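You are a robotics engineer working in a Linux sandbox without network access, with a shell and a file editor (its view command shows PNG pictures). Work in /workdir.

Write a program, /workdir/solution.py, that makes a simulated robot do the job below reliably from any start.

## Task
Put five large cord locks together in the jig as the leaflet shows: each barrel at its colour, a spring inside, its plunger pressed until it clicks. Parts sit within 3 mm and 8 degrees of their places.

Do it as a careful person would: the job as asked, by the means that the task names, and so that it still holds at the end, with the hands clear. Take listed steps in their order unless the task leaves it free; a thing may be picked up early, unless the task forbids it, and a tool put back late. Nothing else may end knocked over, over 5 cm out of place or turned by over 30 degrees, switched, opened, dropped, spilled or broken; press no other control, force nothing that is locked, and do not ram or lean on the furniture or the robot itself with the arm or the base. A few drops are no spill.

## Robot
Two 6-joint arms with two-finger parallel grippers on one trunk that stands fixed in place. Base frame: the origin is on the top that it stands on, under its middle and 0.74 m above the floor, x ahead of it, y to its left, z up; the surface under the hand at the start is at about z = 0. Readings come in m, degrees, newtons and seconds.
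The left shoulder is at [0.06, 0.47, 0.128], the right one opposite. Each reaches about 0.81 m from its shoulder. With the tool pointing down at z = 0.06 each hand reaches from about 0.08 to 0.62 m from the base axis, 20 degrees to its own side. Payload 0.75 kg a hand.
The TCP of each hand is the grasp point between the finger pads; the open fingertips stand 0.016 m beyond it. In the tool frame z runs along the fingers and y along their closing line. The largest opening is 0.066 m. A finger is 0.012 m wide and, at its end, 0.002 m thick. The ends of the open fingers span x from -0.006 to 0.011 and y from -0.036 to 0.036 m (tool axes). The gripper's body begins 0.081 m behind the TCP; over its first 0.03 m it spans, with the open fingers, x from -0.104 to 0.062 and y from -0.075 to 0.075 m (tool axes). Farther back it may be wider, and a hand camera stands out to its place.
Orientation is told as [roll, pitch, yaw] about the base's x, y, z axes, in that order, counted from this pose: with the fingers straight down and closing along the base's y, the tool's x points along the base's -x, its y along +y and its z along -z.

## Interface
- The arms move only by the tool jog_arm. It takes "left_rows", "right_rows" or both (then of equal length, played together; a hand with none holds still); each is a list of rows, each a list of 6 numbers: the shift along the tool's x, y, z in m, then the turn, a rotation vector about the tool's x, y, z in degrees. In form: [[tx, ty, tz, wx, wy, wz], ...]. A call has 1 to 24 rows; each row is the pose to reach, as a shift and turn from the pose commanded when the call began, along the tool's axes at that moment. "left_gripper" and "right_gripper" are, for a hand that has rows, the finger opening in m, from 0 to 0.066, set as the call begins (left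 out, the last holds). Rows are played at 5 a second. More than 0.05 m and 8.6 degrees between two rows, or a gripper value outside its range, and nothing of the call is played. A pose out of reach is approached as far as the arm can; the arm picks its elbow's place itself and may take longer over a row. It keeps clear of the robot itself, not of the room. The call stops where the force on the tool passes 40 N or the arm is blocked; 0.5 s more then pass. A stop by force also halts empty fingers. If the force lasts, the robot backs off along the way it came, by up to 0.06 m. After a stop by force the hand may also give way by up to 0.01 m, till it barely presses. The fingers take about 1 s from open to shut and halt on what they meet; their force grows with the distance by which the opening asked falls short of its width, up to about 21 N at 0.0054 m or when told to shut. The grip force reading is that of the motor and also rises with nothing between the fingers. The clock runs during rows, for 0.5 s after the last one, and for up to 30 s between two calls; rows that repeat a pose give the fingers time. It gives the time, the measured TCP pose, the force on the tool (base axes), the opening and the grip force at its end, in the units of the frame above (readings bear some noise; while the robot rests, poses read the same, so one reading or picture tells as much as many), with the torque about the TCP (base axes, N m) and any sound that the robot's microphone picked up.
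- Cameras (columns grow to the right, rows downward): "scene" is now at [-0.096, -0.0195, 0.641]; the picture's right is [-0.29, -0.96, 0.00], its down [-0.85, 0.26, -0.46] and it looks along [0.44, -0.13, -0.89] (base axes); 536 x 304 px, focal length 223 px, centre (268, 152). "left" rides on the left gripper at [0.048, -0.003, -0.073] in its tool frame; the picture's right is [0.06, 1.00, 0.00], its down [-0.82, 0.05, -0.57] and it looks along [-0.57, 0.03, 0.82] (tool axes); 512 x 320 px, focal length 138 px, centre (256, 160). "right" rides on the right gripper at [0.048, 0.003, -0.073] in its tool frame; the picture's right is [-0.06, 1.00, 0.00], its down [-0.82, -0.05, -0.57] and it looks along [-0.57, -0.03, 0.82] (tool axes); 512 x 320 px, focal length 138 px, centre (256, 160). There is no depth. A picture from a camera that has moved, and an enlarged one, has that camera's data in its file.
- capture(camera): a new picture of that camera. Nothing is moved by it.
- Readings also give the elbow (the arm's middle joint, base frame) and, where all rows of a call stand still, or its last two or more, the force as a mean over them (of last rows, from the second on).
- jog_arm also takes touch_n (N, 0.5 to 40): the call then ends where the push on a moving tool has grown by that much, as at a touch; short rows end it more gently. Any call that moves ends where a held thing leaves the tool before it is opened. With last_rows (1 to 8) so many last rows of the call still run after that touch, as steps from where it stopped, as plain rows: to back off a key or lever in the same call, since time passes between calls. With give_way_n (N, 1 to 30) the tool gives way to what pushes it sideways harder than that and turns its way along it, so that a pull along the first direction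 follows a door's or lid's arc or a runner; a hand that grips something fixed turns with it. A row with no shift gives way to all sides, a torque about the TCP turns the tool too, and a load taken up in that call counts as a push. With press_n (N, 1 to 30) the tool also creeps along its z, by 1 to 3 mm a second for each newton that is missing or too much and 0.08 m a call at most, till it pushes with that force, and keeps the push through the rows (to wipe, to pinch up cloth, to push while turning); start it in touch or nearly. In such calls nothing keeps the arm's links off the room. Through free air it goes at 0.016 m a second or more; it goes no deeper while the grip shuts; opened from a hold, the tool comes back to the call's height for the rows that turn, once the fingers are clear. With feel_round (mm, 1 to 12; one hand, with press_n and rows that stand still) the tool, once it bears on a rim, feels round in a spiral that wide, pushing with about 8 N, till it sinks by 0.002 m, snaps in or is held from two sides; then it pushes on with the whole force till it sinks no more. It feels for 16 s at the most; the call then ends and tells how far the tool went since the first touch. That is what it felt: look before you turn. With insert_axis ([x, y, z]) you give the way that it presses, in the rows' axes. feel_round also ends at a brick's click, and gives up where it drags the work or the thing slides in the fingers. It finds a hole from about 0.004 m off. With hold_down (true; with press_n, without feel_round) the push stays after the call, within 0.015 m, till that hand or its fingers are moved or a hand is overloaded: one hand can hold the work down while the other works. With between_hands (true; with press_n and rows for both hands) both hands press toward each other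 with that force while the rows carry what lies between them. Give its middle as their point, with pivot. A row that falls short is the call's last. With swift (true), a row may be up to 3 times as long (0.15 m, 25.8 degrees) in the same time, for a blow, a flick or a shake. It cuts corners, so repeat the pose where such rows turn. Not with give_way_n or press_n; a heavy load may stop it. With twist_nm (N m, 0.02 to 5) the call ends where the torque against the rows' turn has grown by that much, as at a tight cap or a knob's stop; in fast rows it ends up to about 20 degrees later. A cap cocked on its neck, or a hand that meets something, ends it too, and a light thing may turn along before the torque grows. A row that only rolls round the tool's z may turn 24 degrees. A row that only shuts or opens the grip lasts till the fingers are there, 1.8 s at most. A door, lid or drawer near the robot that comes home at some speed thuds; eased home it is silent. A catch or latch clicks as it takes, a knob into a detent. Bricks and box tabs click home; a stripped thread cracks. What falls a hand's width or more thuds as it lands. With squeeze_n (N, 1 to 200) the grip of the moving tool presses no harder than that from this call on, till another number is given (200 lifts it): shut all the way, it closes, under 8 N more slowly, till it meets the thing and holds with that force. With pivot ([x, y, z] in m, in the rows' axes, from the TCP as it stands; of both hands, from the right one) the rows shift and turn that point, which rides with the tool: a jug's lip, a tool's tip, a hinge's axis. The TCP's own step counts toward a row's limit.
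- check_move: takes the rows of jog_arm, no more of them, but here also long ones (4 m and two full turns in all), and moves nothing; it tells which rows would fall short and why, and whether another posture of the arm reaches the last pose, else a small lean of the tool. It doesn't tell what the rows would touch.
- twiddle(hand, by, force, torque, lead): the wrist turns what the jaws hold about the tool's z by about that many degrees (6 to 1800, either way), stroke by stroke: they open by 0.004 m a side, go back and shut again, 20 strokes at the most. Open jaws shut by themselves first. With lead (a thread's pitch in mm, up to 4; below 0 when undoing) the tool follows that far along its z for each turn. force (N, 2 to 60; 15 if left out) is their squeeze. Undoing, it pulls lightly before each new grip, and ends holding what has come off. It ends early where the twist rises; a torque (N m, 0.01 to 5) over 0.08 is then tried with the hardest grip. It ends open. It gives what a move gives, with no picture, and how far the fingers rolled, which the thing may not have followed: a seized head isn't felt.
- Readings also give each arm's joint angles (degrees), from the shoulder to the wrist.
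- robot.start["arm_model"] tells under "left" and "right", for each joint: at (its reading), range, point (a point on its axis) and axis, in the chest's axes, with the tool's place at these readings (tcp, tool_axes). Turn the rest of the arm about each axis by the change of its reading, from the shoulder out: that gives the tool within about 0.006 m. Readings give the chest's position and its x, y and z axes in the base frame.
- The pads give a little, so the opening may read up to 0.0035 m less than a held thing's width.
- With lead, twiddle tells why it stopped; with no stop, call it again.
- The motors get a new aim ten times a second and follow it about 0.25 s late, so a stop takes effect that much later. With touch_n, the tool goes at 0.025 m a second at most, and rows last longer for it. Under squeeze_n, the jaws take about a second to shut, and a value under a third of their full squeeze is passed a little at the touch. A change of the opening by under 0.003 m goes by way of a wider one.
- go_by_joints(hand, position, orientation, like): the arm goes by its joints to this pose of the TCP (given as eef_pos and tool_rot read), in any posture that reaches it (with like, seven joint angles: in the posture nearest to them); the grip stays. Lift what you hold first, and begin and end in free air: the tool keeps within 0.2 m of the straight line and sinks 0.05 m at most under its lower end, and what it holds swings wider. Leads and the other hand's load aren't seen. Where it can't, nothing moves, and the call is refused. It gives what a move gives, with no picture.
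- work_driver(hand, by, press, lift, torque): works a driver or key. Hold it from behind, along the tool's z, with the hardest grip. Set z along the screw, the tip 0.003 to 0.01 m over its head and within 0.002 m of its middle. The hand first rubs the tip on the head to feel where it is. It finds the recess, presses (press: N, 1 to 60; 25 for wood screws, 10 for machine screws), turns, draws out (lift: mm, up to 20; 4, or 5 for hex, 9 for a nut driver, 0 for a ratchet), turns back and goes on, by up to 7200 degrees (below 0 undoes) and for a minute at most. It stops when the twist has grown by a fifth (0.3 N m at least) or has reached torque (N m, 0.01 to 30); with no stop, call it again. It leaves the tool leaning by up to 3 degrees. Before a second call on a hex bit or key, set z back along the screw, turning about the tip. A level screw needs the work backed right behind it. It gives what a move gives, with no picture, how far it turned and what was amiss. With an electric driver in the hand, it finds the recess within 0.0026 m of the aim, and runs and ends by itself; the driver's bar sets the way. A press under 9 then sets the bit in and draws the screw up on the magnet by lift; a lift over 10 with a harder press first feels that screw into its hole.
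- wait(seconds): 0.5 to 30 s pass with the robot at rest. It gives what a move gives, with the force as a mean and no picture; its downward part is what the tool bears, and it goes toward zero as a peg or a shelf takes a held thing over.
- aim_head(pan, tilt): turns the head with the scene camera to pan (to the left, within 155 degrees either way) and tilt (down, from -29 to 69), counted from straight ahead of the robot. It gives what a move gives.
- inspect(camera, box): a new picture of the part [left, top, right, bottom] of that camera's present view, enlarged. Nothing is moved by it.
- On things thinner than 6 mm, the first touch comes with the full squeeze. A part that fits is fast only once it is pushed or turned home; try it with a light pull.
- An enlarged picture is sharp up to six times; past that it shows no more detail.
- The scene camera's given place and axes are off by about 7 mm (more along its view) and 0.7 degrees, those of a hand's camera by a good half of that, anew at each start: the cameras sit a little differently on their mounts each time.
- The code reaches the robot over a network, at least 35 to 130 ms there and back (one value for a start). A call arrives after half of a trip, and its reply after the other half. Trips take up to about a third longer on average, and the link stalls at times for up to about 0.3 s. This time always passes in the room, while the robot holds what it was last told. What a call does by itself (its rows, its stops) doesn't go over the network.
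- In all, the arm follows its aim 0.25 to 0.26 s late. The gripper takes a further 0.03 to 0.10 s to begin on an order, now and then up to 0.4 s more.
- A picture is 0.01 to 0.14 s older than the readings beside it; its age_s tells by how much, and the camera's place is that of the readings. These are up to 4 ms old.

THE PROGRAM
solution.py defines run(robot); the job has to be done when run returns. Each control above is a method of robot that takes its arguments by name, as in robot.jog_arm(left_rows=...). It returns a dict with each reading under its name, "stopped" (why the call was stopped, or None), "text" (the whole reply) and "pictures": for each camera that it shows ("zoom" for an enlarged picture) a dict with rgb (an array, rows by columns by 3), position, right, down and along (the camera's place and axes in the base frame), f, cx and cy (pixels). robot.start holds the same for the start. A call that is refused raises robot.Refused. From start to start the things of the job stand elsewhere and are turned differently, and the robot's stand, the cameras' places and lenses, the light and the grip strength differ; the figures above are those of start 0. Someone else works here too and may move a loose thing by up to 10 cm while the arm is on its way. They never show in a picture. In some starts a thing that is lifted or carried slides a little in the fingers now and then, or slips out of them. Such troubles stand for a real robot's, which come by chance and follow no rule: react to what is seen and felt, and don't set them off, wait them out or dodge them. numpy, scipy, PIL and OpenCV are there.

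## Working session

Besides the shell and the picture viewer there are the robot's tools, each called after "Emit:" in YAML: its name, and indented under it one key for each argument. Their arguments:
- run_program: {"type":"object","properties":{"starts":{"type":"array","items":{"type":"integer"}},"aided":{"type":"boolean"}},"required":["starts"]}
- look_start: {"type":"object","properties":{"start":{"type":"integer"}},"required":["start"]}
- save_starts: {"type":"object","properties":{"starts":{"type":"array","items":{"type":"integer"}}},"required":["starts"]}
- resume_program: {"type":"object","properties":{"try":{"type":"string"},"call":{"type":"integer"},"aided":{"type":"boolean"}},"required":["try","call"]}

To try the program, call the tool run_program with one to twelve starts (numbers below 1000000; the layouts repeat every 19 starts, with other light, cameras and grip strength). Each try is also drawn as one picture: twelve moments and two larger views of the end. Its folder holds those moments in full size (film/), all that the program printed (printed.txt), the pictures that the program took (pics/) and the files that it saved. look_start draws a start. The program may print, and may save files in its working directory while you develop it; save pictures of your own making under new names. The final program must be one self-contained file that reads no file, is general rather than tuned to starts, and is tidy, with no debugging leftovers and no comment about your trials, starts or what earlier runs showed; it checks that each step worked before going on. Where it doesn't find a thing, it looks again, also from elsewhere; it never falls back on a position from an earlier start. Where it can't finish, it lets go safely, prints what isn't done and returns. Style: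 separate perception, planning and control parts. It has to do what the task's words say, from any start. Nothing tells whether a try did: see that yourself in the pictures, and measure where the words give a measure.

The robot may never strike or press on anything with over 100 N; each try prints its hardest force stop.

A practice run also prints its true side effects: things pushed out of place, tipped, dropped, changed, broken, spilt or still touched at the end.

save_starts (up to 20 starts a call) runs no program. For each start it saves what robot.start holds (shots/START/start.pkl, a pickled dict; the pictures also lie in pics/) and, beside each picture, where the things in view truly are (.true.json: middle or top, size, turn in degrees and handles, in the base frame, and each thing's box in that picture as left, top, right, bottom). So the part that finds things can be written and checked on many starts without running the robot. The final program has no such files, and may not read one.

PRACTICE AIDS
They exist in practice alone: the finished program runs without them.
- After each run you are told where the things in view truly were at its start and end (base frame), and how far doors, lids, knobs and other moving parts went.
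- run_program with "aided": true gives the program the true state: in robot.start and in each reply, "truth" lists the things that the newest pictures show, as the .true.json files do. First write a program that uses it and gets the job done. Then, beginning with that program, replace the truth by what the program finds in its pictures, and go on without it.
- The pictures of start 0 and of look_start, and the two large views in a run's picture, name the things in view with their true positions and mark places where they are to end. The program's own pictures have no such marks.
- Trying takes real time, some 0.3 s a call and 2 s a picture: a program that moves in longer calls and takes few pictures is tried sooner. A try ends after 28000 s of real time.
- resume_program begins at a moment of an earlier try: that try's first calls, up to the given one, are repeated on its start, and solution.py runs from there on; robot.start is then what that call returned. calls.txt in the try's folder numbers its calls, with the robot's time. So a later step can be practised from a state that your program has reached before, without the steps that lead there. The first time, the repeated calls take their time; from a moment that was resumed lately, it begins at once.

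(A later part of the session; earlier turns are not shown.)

Emit:
run_program:
  starts: [1,5]

```text
start 1: the program ran to its end; ended at 443 s after 319 calls; force stops 0; side effects: none; picture: runs/011_start1/film.png
truly, at the start (base frame, m): jig base middle [0.34, 0.005, 0.019], turned -90.0 degrees; nest plate middle [0.156, -0.019, 0.007], turned -94.0 degrees; red lock barrel middle [0.261, 0.274, 0.016], turned -126.0 degrees; large coil spring middle [0.347, 0.175, 0.008], turned 13.0 degrees; yellow lock barrel middle [0.208, 0.136, 0.016], turned 124.0 degrees; green lock barrel middle [0.38, 0.314, 0.016], turned 140.0 degrees; large coil spring middle [0.461, -0.05, 0.008], turned 12.0 degrees; blue lock barrel middle [0.356, 0.213, 0.016], turned -160.0 degrees; large coil spring middle [0.422, 0.013, 0.008], turned -102.0 degrees; white lock barrel middle [0.442, 0.177, 0.016], turned 127.0 degrees; large coil spring middle [0.419, -0.074, 0.008], turned 141.0 degrees; red lock plunger middle [0.417, -0.227, 0.016], turned -150.0 degrees; yellow lock plunger middle [0.381, -0.273, 0.016], turned -41.0 degrees; green lock plunger middle [0.291, -0.255, 0.016], turned 162.0 degrees; blue lock plunger middle [0.275, -0.315, 0.016], turned 94.0 degrees; white lock plunger middle [0.409, -0.148, 0.016], turned -145.0 degrees
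truly, at the end (base frame, m): jig base middle [0.34, 0.005, 0.019], turned -90.0 degrees; nest plate middle [0.156, -0.019, 0.007], turned -94.0 degrees; red lock barrel middle [0.261, 0.274, 0.016], turned -126.0 degrees; yellow lock barrel middle [0.208, 0.136, 0.016], turned 124.0 degrees; green lock barrel middle [0.38, 0.314, 0.016], turned 140.0 degrees; blue lock barrel middle [0.356, 0.213, 0.016], turned -160.0 degrees; large coil spring middle [0.422, 0.013, 0.008], turned -102.0 degrees; white lock barrel middle [0.442, 0.177, 0.016], turned 127.0 degrees; large coil spring middle [0.419, -0.074, 0.008], turned 141.0 degrees; red lock plunger middle [0.417, -0.227, 0.016], turned -150.0 degrees; yellow lock plunger middle [0.381, -0.273, 0.016], turned -41.0 degrees; green lock plunger middle [0.291, -0.255, 0.016], turned 162.0 degrees; blue lock plunger middle [0.275, -0.315, 0.016], turned 94.0 degrees; white lock plunger middle [0.409, -0.148, 0.016], turned -145.0 degrees; leaflet middle [0.597, 0.002, 0.133], turned -90.0 degrees; idler gear middle [0.33, -0.515, 0.005], turned -90.0 degrees
.15, 0.1] plain [-0.6  2.8 -4.8] [ 0.5  1.4 -0.7] [ 0.2 -0.3  0.8] | desc [ 0.6 -0.3 -2.1] [ 0.6 -0.8 -5.9]
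[0.3, 0.15, 0.1] plain [-0.4 -0.6 -0.9] [-0.4 -0.2  0.4] | desc [ 0.3 -0.6 -2.5] [ 0.8 -0.6 -7.3]
[0.3, 0.15, 0.1] plain [ 0.2 -0.2  0.6] | desc [ 0.  -0.3 -3.7] [ 0.5 -0.8 -7.4]
[0.34, -0.08, 0.1] retreat [ 0.9 -1.   7. ] [ 0.5 -0.6  0.1] [-1.3  0.  -2. ] [ 0.7 -0.9  1.7] [-0.9  1.7 -2.9] [ 0.4 -0.6  0.4] [-0.5  0.2  0.5] | desc [-0.3  0.2 -4.8] [ -0.4   0.5 -10.1]
[0.34, -0.08, 0.1] retreat [-0.6 -0.1  1.1] [ 1.6 -0.7 -0.9] [ 0.9 -0.5  4.6] [-1.4  0.7 -1.6] [ 0.8  0.6 -0.6] [-0.4 -1.   3.5] [-0.6  2.  -4.2] | desc [ -1.8   2.7 -18.6] [ -1.6   2.5 -22.2]
[0.34, -0.08, 0.1] retreat [ 1.7  0.9 -0.9] [-0.3 -0.6  3.6] [-0.  -2.   0.5] [-0.4  0.9 -1.1] [-0.4 -1.   1.9] [-0.2  2.1 -2.7] [-0.1 -0.2  0.7] | desc [-0.4 -0.4 -4.4] [-0.9  0.1 -9.3]
[0.34, -0.08, 0.1] retreat [-0.6 -0.6  0.2] [ 0.9 -1.8 -1.3] [ 0.7  0.3 -1.3] [-1.9  0.1 -0.5] [ 0.3 -0.3  1.9] [ 0.2  1.  -1. ] [ 0.5  0.5 -0.1] | desc [-0.5  1.  -8.9] [ -0.6   1.7 -13.8]
[0.34, -0.08, 0.1] up [ 1.6 -1.7 19.1] [ -0.6   1.9 -13.3] [ 0.1 -1.7  9.9] [-1.2  0.6 -6.7] [-1.2  0.6 -1. ] [-0.8 -0.3  4.5] [ 0.1 -1.4  3.7] | desc [0. 0. 0.] [ 0.7 -1.4  0.3]
[0.34, -0.08, 0.1] up [ 0.6  0.  -3.3] [ 0.7  0.1 -0.5] [-0.   1.1 -3.7] [ 1.  -0.9  7.1] [-0.5  1.  -8.9] [0.3 0.  3.5] [ 0.4 -0.2  2.5] | desc [ 0.3 -0.3 -0.9] [ 0.6 -0.8 -3.4]
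[0.34, -0.08, 0.1] up [ 0.7 -1.4 12.9] [-0.2  1.  -6.1] [0.1 0.  2.1] [ 0.3 -0.5 -0.5] [-0.8  1.5 -5.3] [-0.2  0.1  2.8] [ 0.5 -1.4  5.3] | desc [0.  0.1 0.3] [ 0.3 -0.5  1.2]
[0.34, -0.08, 0.1] up [-0.5 -0.1 -5.8] [-0.7  0.6 -2.3] [-0.2 -0.6  3.6] [ 0.1 -1.2  1.6] [-0.7  0.7 -8.7] [ 0.  -1.   6.9] [ 0.1 -0.7  0.4] | desc [ 0.7 -0.8 -0.5] [ 0.7 -0.8 -4.7]
[0.34, -0.08, 0.1] plain [-0.1 -2.5 24.1] [-0.2 -1.3 -4.6] [-0.   0.3 -6.8] [-0.8  1.4 -3. ] [0.1 0.2 3.4] [0.2 0.1 3.3] [ 0.7 -1.1  3.4] | desc [ 0.3 -0.3  1. ] [ 0.7 -1.3  1.2]
[0.34, -0.08, 0.1] plain [  0.5  -0.4 -10.3] [-0.5  1.7 -5.3] [-0.4  1.1  2.1] [0.3 0.  4.8] [ 0.8 -1.   5. ] [ 1.  -1.2  1.7] [ 0.4  0.4 -7.5] | desc [ 0.9 -0.7 -8.5] [  0.9  -0.3 -14. ]
[0.34, -0.08, 0.1] plain [0.4 1.3 5.8] [ 0.9 -0.1  5.7] [-0.1 -0.8  0.9] [-0.2 -0.7  0.4] [-0.7  0.1 -3.2] [-1.1  1.  -3.8] [-0.6 -0.1  3.1] | desc [-0.3  0.5 -4.6] [ 0.2 -0.1 -5.7]
[0.34, -0.08, 0.1] plain [-2.3 -1.2 -9.1] [-0.6  0.1 -1.7] [0.8 0.4 1.7] [ 1.2 -0.3  3.2] [ 1.7 -1.3  3.1] [ 0.7  1.  -7.9] [-0.4  2.4 -6. ] | desc [  0.1   2.6 -17.6] [  0.2   3.3 -23.5]

start 5: the program ran to its end; ended at 367 s after 279 calls; force stops 0; side effects: none; picture: runs/011_start5/film.png
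truly, at the start (base frame, m): jig base middle [0.34, 0.055, 0.019], turned -90.0 degrees; nest plate middle [0.148, 0.063, 0.007], turned -86.0 degrees; red lock barrel middle [0.254, 0.278, 0.016], turned -177.0 degrees; yellow lock barrel middle [0.221, 0.145, 0.016], turned 16.0 degrees; large coil spring middle [0.414, 0.117, 0.008], turned 11.0 degrees; green lock barrel middle [0.208, 0.35, 0.016], turned -131.0 degrees; blue lock barrel middle [0.44, 0.182, 0.016], turned -64.0 degrees; white lock barrel middle [0.33, 0.299, 0.016], turned 0.0 degrees; large coil spring middle [0.463, -0.045, 0.008], turned -72.0 degrees; red lock plunger middle [0.377, -0.126, 0.016], turned -54.0 degrees; yellow lock plunger middle [0.32, -0.215, 0.016], turned 155.0 degrees; green lock plunger middle [0.205, -0.141, 0.016], turned -119.0 degrees; blue lock plunger middle [0.136, -0.215, 0.016], turned 81.0 degrees; white lock plunger middle [0.211, -0.088, 0.016], turned 5.0 degrees; leaflet middle [0.605, 0.096, 0.133], turned -90.0 degrees; barrel carton middle [0.65, -0.285, 0.043], turned -86.0 degrees
truly, at the end (base frame, m): jig base middle [0.34, 0.055, 0.019], turned -90.0 degrees; nest plate middle [0.148, 0.063, 0.007], turned -86.0 degrees; red lock barrel middle [0.254, 0.278, 0.016], turned -177.0 degrees; yellow lock barrel middle [0.221, 0.145, 0.016], turned 16.0 degrees; large coil spring middle [0.414, 0.117, 0.008], turned 11.0 degrees; green lock barrel middle [0.208, 0.35, 0.016], turned -131.0 degrees; large coil spring middle [0.45, 0.119, 0.008], turned 106.0 degrees; blue lock barrel middle [0.44, 0.182, 0.016], turned -64.0 degrees; white lock barrel middle [0.33, 0.299, 0.016], turned 0.0 degrees; large coil spring middle [0.463, -0.045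, 0.008], turned -72.0 degrees; red lock plunger middle [0.377, -0.126, 0.016], turned -54.0 degrees; yellow lock plunger middle [0.32, -0.215, 0.016], turned 155.0 degrees; green lock plunger middle [0.205, -0.141, 0.016], turned -119.0 degrees; blue lock plunger middle [0.136, -0.215, 0.016], turned 81.0 degrees; white lock plunger middle [0.211, -0.088, 0.016], turned 5.0 degrees; idler gear middle [0.33, -0.465, 0.005], turned -90.0 degrees
-0.5 -4.4] [-0.1 -0.2 -8.4]
[0.3, 0.15, 0.1] up [1.1 0.9 0. ] [0.7 1.  0. ] [0.4 0.5 0.1] [ 0.3 -0.5  0.1] [-0.3 -0.4 -0.3] | desc [ 0.1  0.2 -4. ] [ 0.4 -0.2 -7.9]
[0.3, 0.15, 0.1] plain [-0.3 -1.1  1.2] [ 0.  -1.   1.4] [ 0.1 -1.   2.1] [ 0.8 -1.2  1.7] [ 0.6 -0.6  0.5] [ 0.6 -0.5  0.4] [0.2 0.5 0.1] | desc [ 0.6 -0.6 -1.6] [ 1.5 -1.9 -3.9]
[0.3, 0.15, 0.1] plain [-0.7  2.3 -4.4] [ 0.   1.3 -1.5] [0.7 0.6 0.2] [0.5 0.7 0.5] [0.3 0.3 0.8] | desc [ 0.8  0.  -3. ] [ 0.9  0.3 -6.5]
[0.3, 0.15, 0.1] plain [-0.5  0.3 -0.5] [-0.1 -0.2  0.5] | desc [ 0.3 -0.3 -2.9] [-0.1  0.4 -7.2]
[0.3, 0.15, 0.1] plain [-1.3 -0.4 -0.6] [-1.  -0.5  0.5] [-0.4 -1.   1.3] [-0.4 -1.1  1.5] [ 0.7 -0.3  1.6] [ 1.1 -0.8  1.6] [ 1.  -0.3  0.1] | desc [ 0.9 -0.7 -1.7] [ 2.  -2.4 -3.4]
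[0.34, -0.08, 0.1] retreat [ 1.4 -1.2  5.8] [ 0.1  0.2 -1.1] [ 0.3 -1.2  1.8] [-0.5  0.1  0.1] | desc [ 0.  -0.3 -3. ] [-0.2  0.1 -9. ]
[0.34, -0.08, 0.1] retreat [-0.2  2.3 -0.2] [-0.7 -0.5 -0.4] [ 0.5 -0.1 -0.1] [ 0.6 -0.2  1.6] [-0.3 -0.4  0.8] [-0.3  0.6 -1. ] [0.5 0.1 0.3] | desc [-0.1 -0.3 -5.8] [-0.2  0.1 -8.9]
[0.34, -0.08, 0.1] retreat [-0.9 -0.4  0.6] [ 1.4 -0.   2.3] [-1.1  0.6 -2.2] [-0.2 -0.6 -0.3] [ 0.1 -0.3  0.1] | desc [-0.4  0.5 -6.7] [ 0.1 -0.4 -7.4]
[0.34, -0.08, 0.1] retreat [-0.1  0.1 -1.3] [ 0.8 -0.3  1.7] [-0.   0.4 -1. ] [-0.7 -0.1  1.4] [ 0.9 -1.4  3. ] [-0.2  0.9 -2.6] [-0.3 -0.2  2.5] | desc [ 0.3 -0.4 -0.2] [ 0.9 -0.7 -2.5]
[0.34, -0.08, 0.1] up [ 1.  -3.  23.1] [ -0.5   1.2 -12.4] [-0.4  0.5 -0.9] [-0.3  0.2  1.6] [-0.2 -0.2  0.9] | desc [ 0.1 -0.6 -1.6] [ 0.2 -0.3 -6.3]
[0.34, -0.08, 0.1] up [ 1.2  0.3 -4.4] [ 0.8  0.6 -0.9] [-0.1 -0.6  0.9] [-0.3 -0.3 -0.7] | desc [ 0.1 -0.4 -2.8] [ 0.6 -0.5 -6. ]
[0.34, -0.08, 0.1] up [0.6 0.  6.9] [-0.1 -0.3  2.2] [ 0.  -0.2 -0.2] | desc [ 0.3  0.2 -4. ] [ 0.6 -0.2 -5.9]
[0.34, -0.08, 0.1] up [-0.9  0.2 -1.9] [-0.5 -0.1  0.5] | desc [ 0.   0.2 -4.3] [ 0.1  0.2 -8.6]
[0.34, -0.08, 0.1] plain [ 0.2 -3.3 24.8] [ 0.5  0.9 -9.1] [ 0.1  1.2 -4.9] [0.1 0.7 0.3] [ 0.5 -0.2  2.6] [ 0.5 -0.2  2.5] [ 0.8 -0.2 -0.2] | desc [ 0.7 -1.2  0.4] [ 0.5 -0.9 -3.7]
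[0.34, -0.08, 0.1] plain [  0.6   1.3 -12. ] [-0.4  0.  -0.6] | desc [-0.1  0.5 -5.6] [ 0.4 -0.1 -7.3]
[0.34, -0.08, 0.1] plain [-1.2 -1.5 12.4] [-0.8 -1.5  5.6] [-1.1  0.1 -3.4] [-1.4  0.6 -3.6] [-0.5 -0.2  2.3] [0.4 0.1 2.4] [ 0.8 -0.6  2.1] | desc [ 0.2 -0.4  0.3] [ 1.1 -1.7 -0.2]
[0.34, -0.08, 0.1] plain [  0.3  -1.1 -10.4] [-0.7  0.7 -5.7] [0.2 0.3 0.2] | desc [ 0.6 -0.7 -2.7] [ 0.4 -0.1 -7.9]
```

```bash
cd /workdir; cat runs/011*/printed.txt | cut -c8- | sed 's/  */ /g; s/\[ /[/g; s/ \]/]/g'
```

```text
0.0, 0.1] retreat [2.2 -2. 8.4] [-0.7 2.2 -4.6] [-0.5 -0.1 0.8] [0.1 0.4 -0.5] | desc [0.7 0.7 -4.9] [0.8 0.4 -7.6]
0.0, 0.1] retreat [0.5 0.5 1.2] [0.4 0.1 -3.8] [-1.1 -0.3 -0.5] [-0.5 -0.3 0.5] [-0.5 -1. 2.6] [0.2 0.4 -1.8] [-0.7 -0.1 -0.5] | desc [0. -0.1 -5.] [-0.1 0.3 -9.6]
0.0, 0.1] retreat [1.3 0. 1.5] [-0.3 1. -1.] [0.4 -1.2 0.1] [-0.5 -0.2 -1.9] [-0.7 0.1 0.2] [0.4 0.9 0.5] [0.5 0.8 1.4] | desc [0.8 0.7 -2.5] [0.4 1.4 -8.1]
0.0, 0.1] retreat [0.1 -1.1 0.6] [-0.8 -0.7 -1.4] [1. 1.4 1.4] [1.6 -0.6 1.9] [-1.5 -0.2 -2.8] [0.3 -0.6 -0.7] [-0.7 -0.3 0.5] | desc [-0.2 0.1 -3.8] [0.1 -0.1 -6.8]
0.0, 0.1] up [-0.1 -2.9 16.2] [0.4 0.9 -9.8] [0.3 1. -1.8] [0.1 1.1 -1.3] [-0.3 1.1 0.1] [1.2 -1.3 6.8] [0.2 0.1 -2.8] | desc [0.4 -0.6 -4.1] [0.1 0. -11.6]
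0.0, 0.1] up [-0.4 -1.2 10.8] [-0.2 -1.3 2.3] [-1.4 0.3 -4.8] [-1.1 1.6 -5.8] [1.3 0.1 4.6] [1. 0.6 2.5] [1.3 -0.2 -0.2] | desc [1.5 -0.9 -1.4] [1.7 -1. -4.4]
0.0, 0.1] up [-0.6 -0.3 -12.] [-0.8 0.1 -3.6] [-0.9 -0. -0.7] [-0.6 -0.2 0.9] [0.5 -0.2 2.1] [0.9 -0.8 1.9] [0.7 -0.6 0.2] | desc [0.4 -0.8 -1.1] [1.3 -2. -2.2]
0.0, 0.1] up [-0.8 1.8 -1.] [1.3 0.3 6.7] [1. 0.9 -0.] [-0. 0.7 -0.8] [0.2 0.2 0.3] | desc [0.2 -0.3 -3.1] [0.1 -0.1 -7.6]
0.0, 0.1] plain [0.6 -0.5 12.7] [0.6 -1.1 -0.5] [-0.1 -0.1 -3.9] [-0.6 0.9 -3.7] [0.1 -0.3 3.9] [0.2 -0.7 3.9] [0.5 -1.1 0.6] | desc [0.4 -0.8 -0.1] [1. -2. -2.5]
0.0, 0.1] plain [-0.8 1.2 -4.] [-0.5 0.2 1.5] [-0.4 0.1 1.6] [-0.4 0.1 1.6] [-0.2 -0.2 1.6] [0.4 -1.1 1.3] [0.7 -1.3 -0.1] | desc [1. -1.1 0.9] [1.8 -2.7 0.2]
0.0, 0.1] plain [-2.6 1. -11.2] [0.1 0.5 2.2] [0.5 0.5 2.6] [0.6 0.3 2.7] [1.2 -0.7 2.8] [1.2 -0.7 -2.] [0.5 -0.1 -3.] | desc [1.1 -2.3 -0.8] [0.8 -1.9 -6.8]
0.0, 0.1] plain [-1.2 2.6 -5.1] [0.8 -0.1 8.3] [1.5 -1.6 6.] [0.1 0.3 -5.6] [-0.9 1.4 -5.5] [-0.3 0.3 3.1] [0.1 -0.5 4.1] | desc [0. 0. 0.] [0.3 0.2 -3.2]
.15, 0.1] retreat [0.9 -0.5 0.7] [0.1 0.5 2.1] [-0.7 -0.7 -0.8] [-1.4 0.2 -0.2] [0.8 -0.4 0.5] [0.3 0.7 0.1] [0.4 -0.3 0.1] | desc [-0.1 0.3 -4.2] [0.3 -0.2 -7.8]
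.15, 0.1] retreat [0.2 -0.5 -0.2] [-0.2 0.4 -0.4] | desc [-0.4 0.3 -4.] [-0.7 0.3 -8.9]
.15, 0.1] retreat [0.6 0.7 -0.1] [0.2 0.6 -0.2] [-0.6 -0.8 0.3] [0.5 0.2 0.5] | desc [0.1 0.4 -3.8] [0.4 0.4 -8.4]
.15, 0.1] retreat [-0.3 0.1 -0.3] | desc [0. 0. -3.8] [0. 0.4 -8.1]
.15, 0.1] up [-0.9 -1.5 1.6] [0.8 -0. 0.8] [0.3 1.1 -1.1] [0.9 -0. 0.9] [-0.3 -0.3 0.2] | desc [-0.2 0. -5.] [0.2 -0.5 -7.6]
.15, 0.1] up [-0.5 1.1 -0.9] [0.5 -0.1 1.] [-0.1 0. 1.2] [0.8 -1.4 -0.6] [-0.8 0.8 -0.8] [0. -0.4 -0.4] | desc [-0.1 -0.2 -3.8] [0.3 -0.7 -7.7]
.15, 0.1] up [-0.3 -0.6 -0.7] [-0.7 0. -0.5] [-0. -0.1 0.1] | desc [0.1 0.1 -4.7] [0.3 -0.4 -8.5]
.15, 0.1] up [1.5 0.8 0.7] [0.3 -0.1 -0.2] | desc [1.1 -0.1 -4.6] [1. 0.1 -8.2]
.15, 0.1] plain [-2.1 -1.8 3.] [0.8 -1.1 2.8] [1.6 -1.8 2.7] [1. -0.4 0.2] [0.9 -0.2 0.1] [0.1 1. -0.5] [0. 1.1 -0.6] | desc [0.8 -1.1 -0.3] [0.8 -1. -4.2]
.15, 0.1] plain [-0.6 2.8 -4.8] [0.5 1.4 -0.7] [0.2 -0.3 0.8] | desc [0.6 -0.3 -2.1] [0.6 -0.8 -5.9]
.15, 0.1] plain [-0.4 -0.6 -0.9] [-0.4 -0.2 0.4] | desc [0.3 -0.6 -2.5] [0.8 -0.6 -7.3]
.15, 0.1] plain [0.2 -0.2 0.6] | desc [0. -0.3 -3.7] [0.5 -0.8 -7.4]
-0.08, 0.1] retreat [0.9 -1. 7.] [0.5 -0.6 0.1] [-1.3 0. -2.] [0.7 -0.9 1.7] [-0.9 1.7 -2.9] [0.4 -0.6 0.4] [-0.5 0.2 0.5] | desc [-0.3 0.2 -4.8] [-0.4 0.5 -10.1]
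-0.08, 0.1] retreat [-0.6 -0.1 1.1] [1.6 -0.7 -0.9] [0.9 -0.5 4.6] [-1.4 0.7 -1.6] [0.8 0.6 -0.6] [-0.4 -1. 3.5] [-0.6 2. -4.2] | desc [-1.8 2.7 -18.6] [-1.6 2.5 -22.2]
-0.08, 0.1] retreat [1.7 0.9 -0.9] [-0.3 -0.6 3.6] [-0. -2. 0.5] [-0.4 0.9 -1.1] [-0.4 -1. 1.9] [-0.2 2.1 -2.7] [-0.1 -0.2 0.7] | desc [-0.4 -0.4 -4.4] [-0.9 0.1 -9.3]
-0.08, 0.1] retreat [-0.6 -0.6 0.2] [0.9 -1.8 -1.3] [0.7 0.3 -1.3] [-1.9 0.1 -0.5] [0.3 -0.3 1.9] [0.2 1. -1.] [0.5 0.5 -0.1] | desc [-0.5 1. -8.9] [-0.6 1.7 -13.8]
-0.08, 0.1] up [1.6 -1.7 19.1] [-0.6 1.9 -13.3] [0.1 -1.7 9.9] [-1.2 0.6 -6.7] [-1.2 0.6 -1.] [-0.8 -0.3 4.5] [0.1 -1.4 3.7] | desc [0. 0. 0.] [0.7 -1.4 0.3]
-0.08, 0.1] up [0.6 0. -3.3] [0.7 0.1 -0.5] [-0. 1.1 -3.7] [1. -0.9 7.1] [-0.5 1. -8.9] [0.3 0. 3.5] [0.4 -0.2 2.5] | desc [0.3 -0.3 -0.9] [0.6 -0.8 -3.4]
-0.08, 0.1] up [0.7 -1.4 12.9] [-0.2 1. -6.1] [0.1 0. 2.1] [0.3 -0.5 -0.5] [-0.8 1.5 -5.3] [-0.2 0.1 2.8] [0.5 -1.4 5.3] | desc [0. 0.1 0.3] [0.3 -0.5 1.2]
-0.08, 0.1] up [-0.5 -0.1 -5.8] [-0.7 0.6 -2.3] [-0.2 -0.6 3.6] [0.1 -1.2 1.6] [-0.7 0.7 -8.7] [0. -1. 6.9] [0.1 -0.7 0.4] | desc [0.7 -0.8 -0.5] [0.7 -0.8 -4.7]
-0.08, 0.1] plain [-0.1 -2.5 24.1] [-0.2 -1.3 -4.6] [-0. 0.3 -6.8] [-0.8 1.4 -3.] [0.1 0.2 3.4] [0.2 0.1 3.3] [0.7 -1.1 3.4] | desc [0.3 -0.3 1.] [0.7 -1.3 1.2]
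-0.08, 0.1] plain [0.5 -0.4 -10.3] [-0.5 1.7 -5.3] [-0.4 1.1 2.1] [0.3 0. 4.8] [0.8 -1. 5.] [1. -1.2 1.7] [0.4 0.4 -7.5] | desc [0.9 -0.7 -8.5] [0.9 -0.3 -14.]
-0.08, 0.1] plain [0.4 1.3 5.8] [0.9 -0.1 5.7] [-0.1 -0.8 0.9] [-0.2 -0.7 0.4] [-0.7 0.1 -3.2] [-1.1 1. -3.8] [-0.6 -0.1 3.1] | desc [-0.3 0.5 -4.6] [0.2 -0.1 -5.7]
-0.08, 0.1] plain [-2.3 -1.2 -9.1] [-0.6 0.1 -1.7] [0.8 0.4 1.7] [1.2 -0.3 3.2] [1.7 -1.3 3.1] [0.7 1. -7.9] [-0.4 2.4 -6.] | desc [0.1 2.6 -17.6] [0.2 3.3 -23.5]
0.0, 0.1] retreat [0.9 -0.4 5.6] [0.7 -0. -1.] [-0. 0.8 -0.8] [0.5 -0.8 1.2] [-0.6 0.1 -0.2] [0.8 -0.1 0.4] [-0.7 0.1 -0.6] | desc [-0.2 0.7 -5.8] [-0.7 1.8 -10.9]
0.0, 0.1] retreat [0.2 0.1 -0.9] | desc [0.4 -0.1 -4.] [0.5 0. -8.]
0.0, 0.1] retreat [-0.2 -0.1 -1.1] [-0.4 -0.5 -0.6] [-0. -0.4 -0.1] | desc [0.2 0.1 -4.2] [-0.1 0.1 -7.8]
0.0, 0.1] retreat [1.2 -0.3 1.3] [0.2 0.6 -0.8] [-0.4 -0.5 1.4] [0.5 -1.2 1.6] [-0.9 1.1 -1.7] [-0.4 0.5 0.7] [0.6 -0.6 -1.6] | desc [0. -0.2 -4.7] [0.4 -0.8 -8.9]
0.0, 0.1] up [-0.6 -2. 8.] [-1. -0. -4.3] [-0.5 -0.3 0.9] [0.6 -0.3 1.1] [0.6 0.1 -0.2] [0.4 0.6 -2.1] [0.6 -0. 1.] | desc [0.3 -0.9 -2.7] [0.3 -0.5 -7.1]
0.0, 0.1] up [-0.7 -0.1 9.2] [0. -0.9 5.1] [-0.3 -0.3 -0.5] | desc [0.4 -0.4 -2.8] [-0.3 0.3 -8.]
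0.0, 0.1] up [-0.9 0.2 -10.6] [-0. -0.6 -1.4] [0.2 0.2 -0.4] | desc [0. 0.1 -2.5] [-0.3 0.2 -6.3]
0.0, 0.1] up [0.5 0.1 6.] [0.3 1.4 -1.] [0.8 0.1 2.4] [0.7 0.3 -0.] [1. 0.1 1.] [0.4 0.7 -2.6] [0.6 0.3 1.3] | desc [0.9 0.3 -2.2] [0.7 0.5 -6.6]
0.0, 0.1] plain [2. -0.5 5.1] [0.5 -0.8 3.4] [-0.1 -0.7 0.7] [-0.5 0.3 0.1] [-0.6 0.3 0.1] [-0.5 0.3 0.2] [-0.5 0.2 0.4] | desc [-0.3 1.1 -5.3] [-0.2 0.9 -8.7]
0.0, 0.1] plain [0.9 -0.3 3.3] [0.7 -0.8 3.2] [0.3 -0.2 -2.2] [0.2 -0.2 -2.3] [0.1 -0.1 -2.1] [-0.7 1.1 -1.9] [-0.2 -0. 3.] | desc [0.2 -0.4 -0.9] [0.2 -0.4 -4.4]
0.0, 0.1] plain [-2. -0.9 -1.2] [-1.9 -0.9 0.2] [-0.9 -0.2 0.3] [0. 0. 0.4] | desc [-0.3 0.2 -4.5] [0.3 -0.7 -5.5]
0.0, 0.1] plain [0.7 0.4 3.2] [0.7 0.4 3.2] [1.1 -0.5 1.1] [1. 0.2 -1.6] [0.3 1. -3.] [-0.5 0.8 -2.8] [0.1 -0.1 3.6] | desc [-0.2 0.5 -1.7] [0.2 0.1 -3.5]
.15, 0.1] retreat [2.1 -0.5 2.3] [-0.3 0.3 -0.2] | desc [0.5 -0.4 -3.8] [0.1 0.3 -8.2]
.15, 0.1] retreat [-1. -0.2 -0.3] [0.3 -0. -0.1] | desc [0.1 -0.3 -4.] [0.2 0. -8.3]
.15, 0.1] retreat [0.8 0.1 -0.7] [-0.7 -0.2 0.7] [-0.4 -0.2 0.] | desc [0.2 -0.4 -4.] [0.2 0. -8.1]
.15, 0.1] retreat [-0.3 0.5 -0.] [0.8 -0.7 -0.6] [-0.3 0.2 0.7] | desc [0.2 -0.1 -4.1] [-0.2 0.2 -8.1]
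.15, 0.1] up [-0.6 -1.4 2.7] [0.7 -0.2 -0.6] [-0. 0.8 -0.6] [0.5 0.1 -0.1] | desc [0.3 -0.5 -3.8] [0.4 -0.4 -7.9]
.15, 0.1] up [1.4 -0.2 0.1] [0.6 0.7 -0.6] [0.1 0. 0.3] | desc [0.2 0. -3.4] [0.6 -0.4 -7.5]
.15, 0.1] up [-0.8 -0.6 -0.6] [-0.5 -0.8 0.9] [-0.8 0.1 0.] [-0. -0.1 -0.2] | desc [0.3 -0.5 -4.4] [-0.1 -0.2 -8.4]
.15, 0.1] up [1.1 0.9 0.] [0.7 1. 0.] [0.4 0.5 0.1] [0.3 -0.5 0.1] [-0.3 -0.4 -0.3] | desc [0.1 0.2 -4.] [0.4 -0.2 -7.9]
.15, 0.1] plain [-0.3 -1.1 1.2] [0. -1. 1.4] [0.1 -1. 2.1] [0.8 -1.2 1.7] [0.6 -0.6 0.5] [0.6 -0.5 0.4] [0.2 0.5 0.1] | desc [0.6 -0.6 -1.6] [1.5 -1.9 -3.9]
.15, 0.1] plain [-0.7 2.3 -4.4] [0. 1.3 -1.5] [0.7 0.6 0.2] [0.5 0.7 0.5] [0.3 0.3 0.8] | desc [0.8 0. -3.] [0.9 0.3 -6.5]
.15, 0.1] plain [-0.5 0.3 -0.5] [-0.1 -0.2 0.5] | desc [0.3 -0.3 -2.9] [-0.1 0.4 -7.2]
.15, 0.1] plain [-1.3 -0.4 -0.6] [-1. -0.5 0.5] [-0.4 -1. 1.3] [-0.4 -1.1 1.5] [0.7 -0.3 1.6] [1.1 -0.8 1.6] [1. -0.3 0.1] | desc [0.9 -0.7 -1.7] [2. -2.4 -3.4]
-0.08, 0.1] retreat [1.4 -1.2 5.8] [0.1 0.2 -1.1] [0.3 -1.2 1.8] [-0.5 0.1 0.1] | desc [0. -0.3 -3.] [-0.2 0.1 -9.]
-0.08, 0.1] retreat [-0.2 2.3 -0.2] [-0.7 -0.5 -0.4] [0.5 -0.1 -0.1] [0.6 -0.2 1.6] [-0.3 -0.4 0.8] [-0.3 0.6 -1.] [0.5 0.1 0.3] | desc [-0.1 -0.3 -5.8] [-0.2 0.1 -8.9]
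-0.08, 0.1] retreat [-0.9 -0.4 0.6] [1.4 -0. 2.3] [-1.1 0.6 -2.2] [-0.2 -0.6 -0.3] [0.1 -0.3 0.1] | desc [-0.4 0.5 -6.7] [0.1 -0.4 -7.4]
-0.08, 0.1] retreat [-0.1 0.1 -1.3] [0.8 -0.3 1.7] [-0. 0.4 -1.] [-0.7 -0.1 1.4] [0.9 -1.4 3.] [-0.2 0.9 -2.6] [-0.3 -0.2 2.5] | desc [0.3 -0.4 -0.2] [0.9 -0.7 -2.5]
-0.08, 0.1] up [1. -3. 23.1] [-0.5 1.2 -12.4] [-0.4 0.5 -0.9] [-0.3 0.2 1.6] [-0.2 -0.2 0.9] | desc [0.1 -0.6 -1.6] [0.2 -0.3 -6.3]
-0.08, 0.1] up [1.2 0.3 -4.4] [0.8 0.6 -0.9] [-0.1 -0.6 0.9] [-0.3 -0.3 -0.7] | desc [0.1 -0.4 -2.8] [0.6 -0.5 -6.]
-0.08, 0.1] up [0.6 0. 6.9] [-0.1 -0.3 2.2] [0. -0.2 -0.2] | desc [0.3 0.2 -4.] [0.6 -0.2 -5.9]
-0.08, 0.1] up [-0.9 0.2 -1.9] [-0.5 -0.1 0.5] | desc [0. 0.2 -4.3] [0.1 0.2 -8.6]
-0.08, 0.1] plain [0.2 -3.3 24.8] [0.5 0.9 -9.1] [0.1 1.2 -4.9] [0.1 0.7 0.3] [0.5 -0.2 2.6] [0.5 -0.2 2.5] [0.8 -0.2 -0.2] | desc [0.7 -1.2 0.4] [0.5 -0.9 -3.7]
-0.08, 0.1] plain [0.6 1.3 -12.] [-0.4 0. -0.6] | desc [-0.1 0.5 -5.6] [0.4 -0.1 -7.3]
-0.08, 0.1] plain [-1.2 -1.5 12.4] [-0.8 -1.5 5.6] [-1.1 0.1 -3.4] [-1.4 0.6 -3.6] [-0.5 -0.2 2.3] [0.4 0.1 2.4] [0.8 -0.6 2.1] | desc [0.2 -0.4 0.3] [1.1 -1.7 -0.2]
-0.08, 0.1] plain [0.3 -1.1 -10.4] [-0.7 0.7 -5.7] [0.2 0.3 0.2] | desc [0.6 -0.7 -2.7] [0.4 -0.1 -7.9]
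```

```bash
cd /workdir; ls; ls src dev runs; cat src/00_head.py src/10_geo.py; cat dev/fit0.py
```

```text
dev
pics
runs
shots
solution.py
src
start0
dev:
a.png
b.png
base.py
basek.py
fit0.py
fr.py
kin.py
lay.py
m.png
mont.py
plate1.py
rect.py

runs:
002_start1
003_start1
004_start1
005_start1
006_start1
007_start1
007_start5
008_start1
008_start5
009_start1
009_start5
010_start1
010_start5
011_start1
011_start5

src:
00_head.py
10_geo.py
"""Put five cord locks together in the jig, in the leaflet's order.

The file has four parts: geometry (poses and the shapes of the parts), perception
(finding and measuring things in pictures), control (the soft arms) and planning
(grasps, the steps of the job and their checks). Lengths are in metres.
"""
import itertools

import cv2
import numpy as np
from scipy.optimize import least_squares
from scipy.spatial.transform import Rotation

MM = 0.001
DEG = np.pi / 180
COLOURS = ("red", "yellow", "green", "blue", "white")


# ----------------------------------------------------------------------------------
# Geometry: poses
# ----------------------------------------------------------------------------------

def pose(position=(0, 0, 0), rotation=None):
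    T = np.eye(4)
    T[:3, 3] = position
    if rotation is not None:
        T[:3, :3] = rotation
    return T


def turn(vector):
    return cv2.Rodrigues(np.asarray(vector, float))[0]


def turn_vector(R):
    return Rotation.from_matrix(R).as_rotvec()


def flat(x, y, z=0.0, yaw=0.0):
    """The pose of something upright."""
    return pose((x, y, z), turn((0, 0, yaw)))


def inverse(T):
    return pose(-T[:3, :3].T @ T[:3, 3], T[:3, :3].T)


def carry(T, points):
    return np.asarray(points) @ T[:3, :3].T + T[:3, 3]


def nudge(step):
    """The pose made of a shift and a rotation vector."""
    return pose(step[:3], turn(step[3:]))


def difference(A, B):
    """Shift and rotation vector that lead from A to B, in A's axes."""
    D = inverse(A) @ B
    return np.r_[D[:3, 3], turn_vector(D[:3, :3])]


def yaw_of(T):
    return np.arctan2(T[1, 0], T[0, 0])


def tilt_of(T):
    return np.arccos(np.clip(T[2, 2], -1, 1))


def wrap(angle, period=2 * np.pi):
    return (angle + period / 2) % period - period / 2


def unit(v):
    return v / np.maximum(np.linalg.norm(v, axis=-1, keepdims=True), 1e-12)


def raised(T, height):
    return pose((0, 0, height)) @ T


def levelled(T, z):
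    return flat(T[0, 3], T[1, 3], z, yaw_of(T))


# first version of the edge tools, for model building
import sys,pickle,glob
exec(open('/workdir/src/00_head.py').read()); exec(open('/workdir/src/10_geo.py').read())
class View:
    def __init__(s,pic):
        s.rgb=np.asarray(pic['rgb']); s.f=pic['f']; s.c=np.array([pic['cx'],pic['cy']])-0.5
        R=np.array([pic['right'],pic['down'],pic['along']]).T
        s.read=pose(pic['position'],Rotation.from_matrix(R).as_matrix())
        s.h,s.w=s.rgb.shape[:2]
        s.tone=np.sqrt(s.rgb.astype(np.float32)+8)*16
        s.soft=cv2.GaussianBlur(s.tone,(0,0),0.8)
    def project(s,P): return P[...,:2]/np.maximum(P[...,2:],1e-3)*s.f+s.c
    def holds(s,uv,m=2): return (uv[...,0]>m)&(uv[...,0]<s.w-1-m)&(uv[...,1]>m)&(uv[...,1]<s.h-1-m)
    def sample(s,img,uv):
        uv=uv.astype(np.float32); sh=uv.shape[:-1]; uv=uv.reshape(sh[0],-1,2)
        return cv2.remap(img,uv[...,0],uv[...,1],cv2.INTER_LINEAR,borderMode=cv2.BORDER_REPLICATE).reshape(*sh,-1)
    def steps(s,uv,n,reach):
        d=np.arange(-reach-1,reach+1.01,0.5); t=n[:,::-1]*[-1,1]
        g=uv[:,None,None]+d[None,:,None,None]*n[:,None,None]+np.array([-3,-1.5,0,1.5,3])[None,None,:,None]*t[:,None,None]
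        prof=s.sample(s.soft,g).mean(2)
        grad=np.linalg.norm(prof[:,2:]-prof[:,:-2],axis=2); d=d[1:-1]
        a,b,c=grad[:,:-2],grad[:,1:-1],grad[:,2:]
        peak=(b>a)&(b>=c)
        pos=d[1:-1]+0.25*(a-c)/np.minimum(a-2*b+c,-1e-6)
        return np.where(peak,pos,0),np.where(peak,b,0)
def normals(v,T,P,Tn):
    Pc=carry(T,P); uv=v.project(Pc); t=unit(v.project(carry(T,P+Tn*1e-4))-uv)
    return Pc,uv,t[:,::-1]*[1,-1]
def jac(v,T,P,Pc,n):
    z=Pc[:,2]; g=np.c_[n*v.f/z[:,None],-(n*Pc[:,:2]).sum(1)*v.f/z**2]@T[:3,:3]
    return np.c_[g,np.cross(P,g)]
def fit(v,T,edges,scales=(8,4,2,1),prior=(0.02,)*3+(0.1,)*3,g0=6,ret=False):
    T0=T; W=np.diag(1/np.array(prior)**2)
    for sc in scales:
        P,Tn=edges(inverse(T)[:3,3])
        Pc,uv,n=normals(v,T,P,Tn); ok=v.holds(uv,4)
        P,Tn,Pc,uv,n=P[ok],Tn[ok],Pc[ok],uv[ok],n[ok]
        pos,st=v.steps(uv,n,int(3*sc+1)); st=st**2/(st**2+g0**2)
        for it in range(8):
            Pc=carry(T,P); off=((v.project(Pc)-uv)*n).sum(1)
            r=pos-off[:,None]; w=st*np.exp(-0.5*(r/sc)**2); tot=w.sum(1)
            mu=(w*r).sum(1)/(tot+1e-9); wt=tot/(tot+0.2)/sc**2
            J=jac(v,T,P,Pc,n)
            H=J.T@(J*wt[:,None])+W; T=T@nudge(np.linalg.solve(H,J.T@(wt*mu)-W@difference(T0,T)))
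    if ret: return T,np.minimum(tot,1).mean(),(P,uv+n*(off+mu)[:,None],n,tot)
    return T,np.minimum(tot,1).mean()
def evidence(v,spread,g0=6):
    gx=cv2.Sobel(v.soft,cv2.CV_32F,1,0)/8; gy=cv2.Sobel(v.soft,cv2.CV_32F,0,1)/8
    A,B,C=[cv2.GaussianBlur(x.sum(2),(0,0),1.0) for x in (gx*gx,gx*gy,gy*gy)]
    out=[]
    for k in range(8):
        a=k*np.pi/8; e=np.maximum((A-C)*np.cos(2*a)+2*B*np.sin(2*a),0); e=(e/(e+g0**2)).astype(np.float32)
        e*=np.clip(((A-C)*np.cos(2*a)+2*B*np.sin(2*a))/(A+C+1e-6),0,1).astype(np.float32)**2
        kk=2*int(spread)+1
        out.append(cv2.GaussianBlur(cv2.dilate(e,cv2.getStructuringElement(cv2.MORPH_ELLIPSE,(kk,kk))),(0,0),max(spread/2,0.5)))
    return np.array(out)
def search(v,T,edges,steps,spread,g0=6,top=1):
    E=evidence(v,spread,g0); P,Tn=edges(inverse(T)[:3,3]); res=[]
    xs,ys,zs,yaws=steps; sh=np.array(list(itertools.product(xs,ys,zs)))
    for yaw in yaws:
        Ty=T@flat(0,0,0,yaw); Pc,uv,n=normals(v,Ty,P,Tn); k=np.round(np.arctan2(n[:,1],n[:,0])/(np.pi/8)).astype(int)%8
        uv=v.project(Pc[None]+(sh@T[:3,:3].T)[:,None]); ok=v.holds(uv,1); ij=np.where(ok[...,None],uv+0.5,0).astype(int)
        sc=np.where(ok,E[k[None],ij[...,1],ij[...,0]],0.25).mean(1)
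        i=sc.argmax(); res.append((sc[i],T@flat(*sh[i],yaw)))
    res.sort(key=lambda r:-r[0]); return res[:top]
def draw(v,T,edges,s=1,img=None,col=(0,255,0)):
    im=cv2.resize(v.rgb[:,:,::-1],None,fx=s,fy=s,interpolation=cv2.INTER_CUBIC) if img is None else img
    P,_=edges(inverse(T)[:3,3])
    for u in (v.project(carry(T,P))+0.5)*s-0.5:
        if abs(u).max()<1e4: cv2.circle(im,tuple(np.round(u*8).astype(int)),6,col,-1,cv2.LINE_AA,3)
    return im
def line(a,b,n):
    a=np.array(a,float);b=np.array(b,float); t=(np.arange(n)+0.5)[:,None]/n
    return a+(b-a)*t,np.tile(unit(b-a),(n,1))
def ring(a,b,z,n,ex=2.0,c=(0,0)):
    def f(t):
        r=(np.abs(np.cos(t)/a)**ex+np.abs(np.sin(t)/b)**ex)**(-1/ex); return np.c_[c[0]+r*np.cos(t),c[1]+r*np.sin(t),np.full(n,z)]
    t=(np.arange(n)+0.5)*2*np.pi/n
    return f(t),unit(f(t+1e-3)-f(t-1e-3))
def join(L): return np.vstack([l[0] for l in L]),np.vstack([l[1] for l in L])
```

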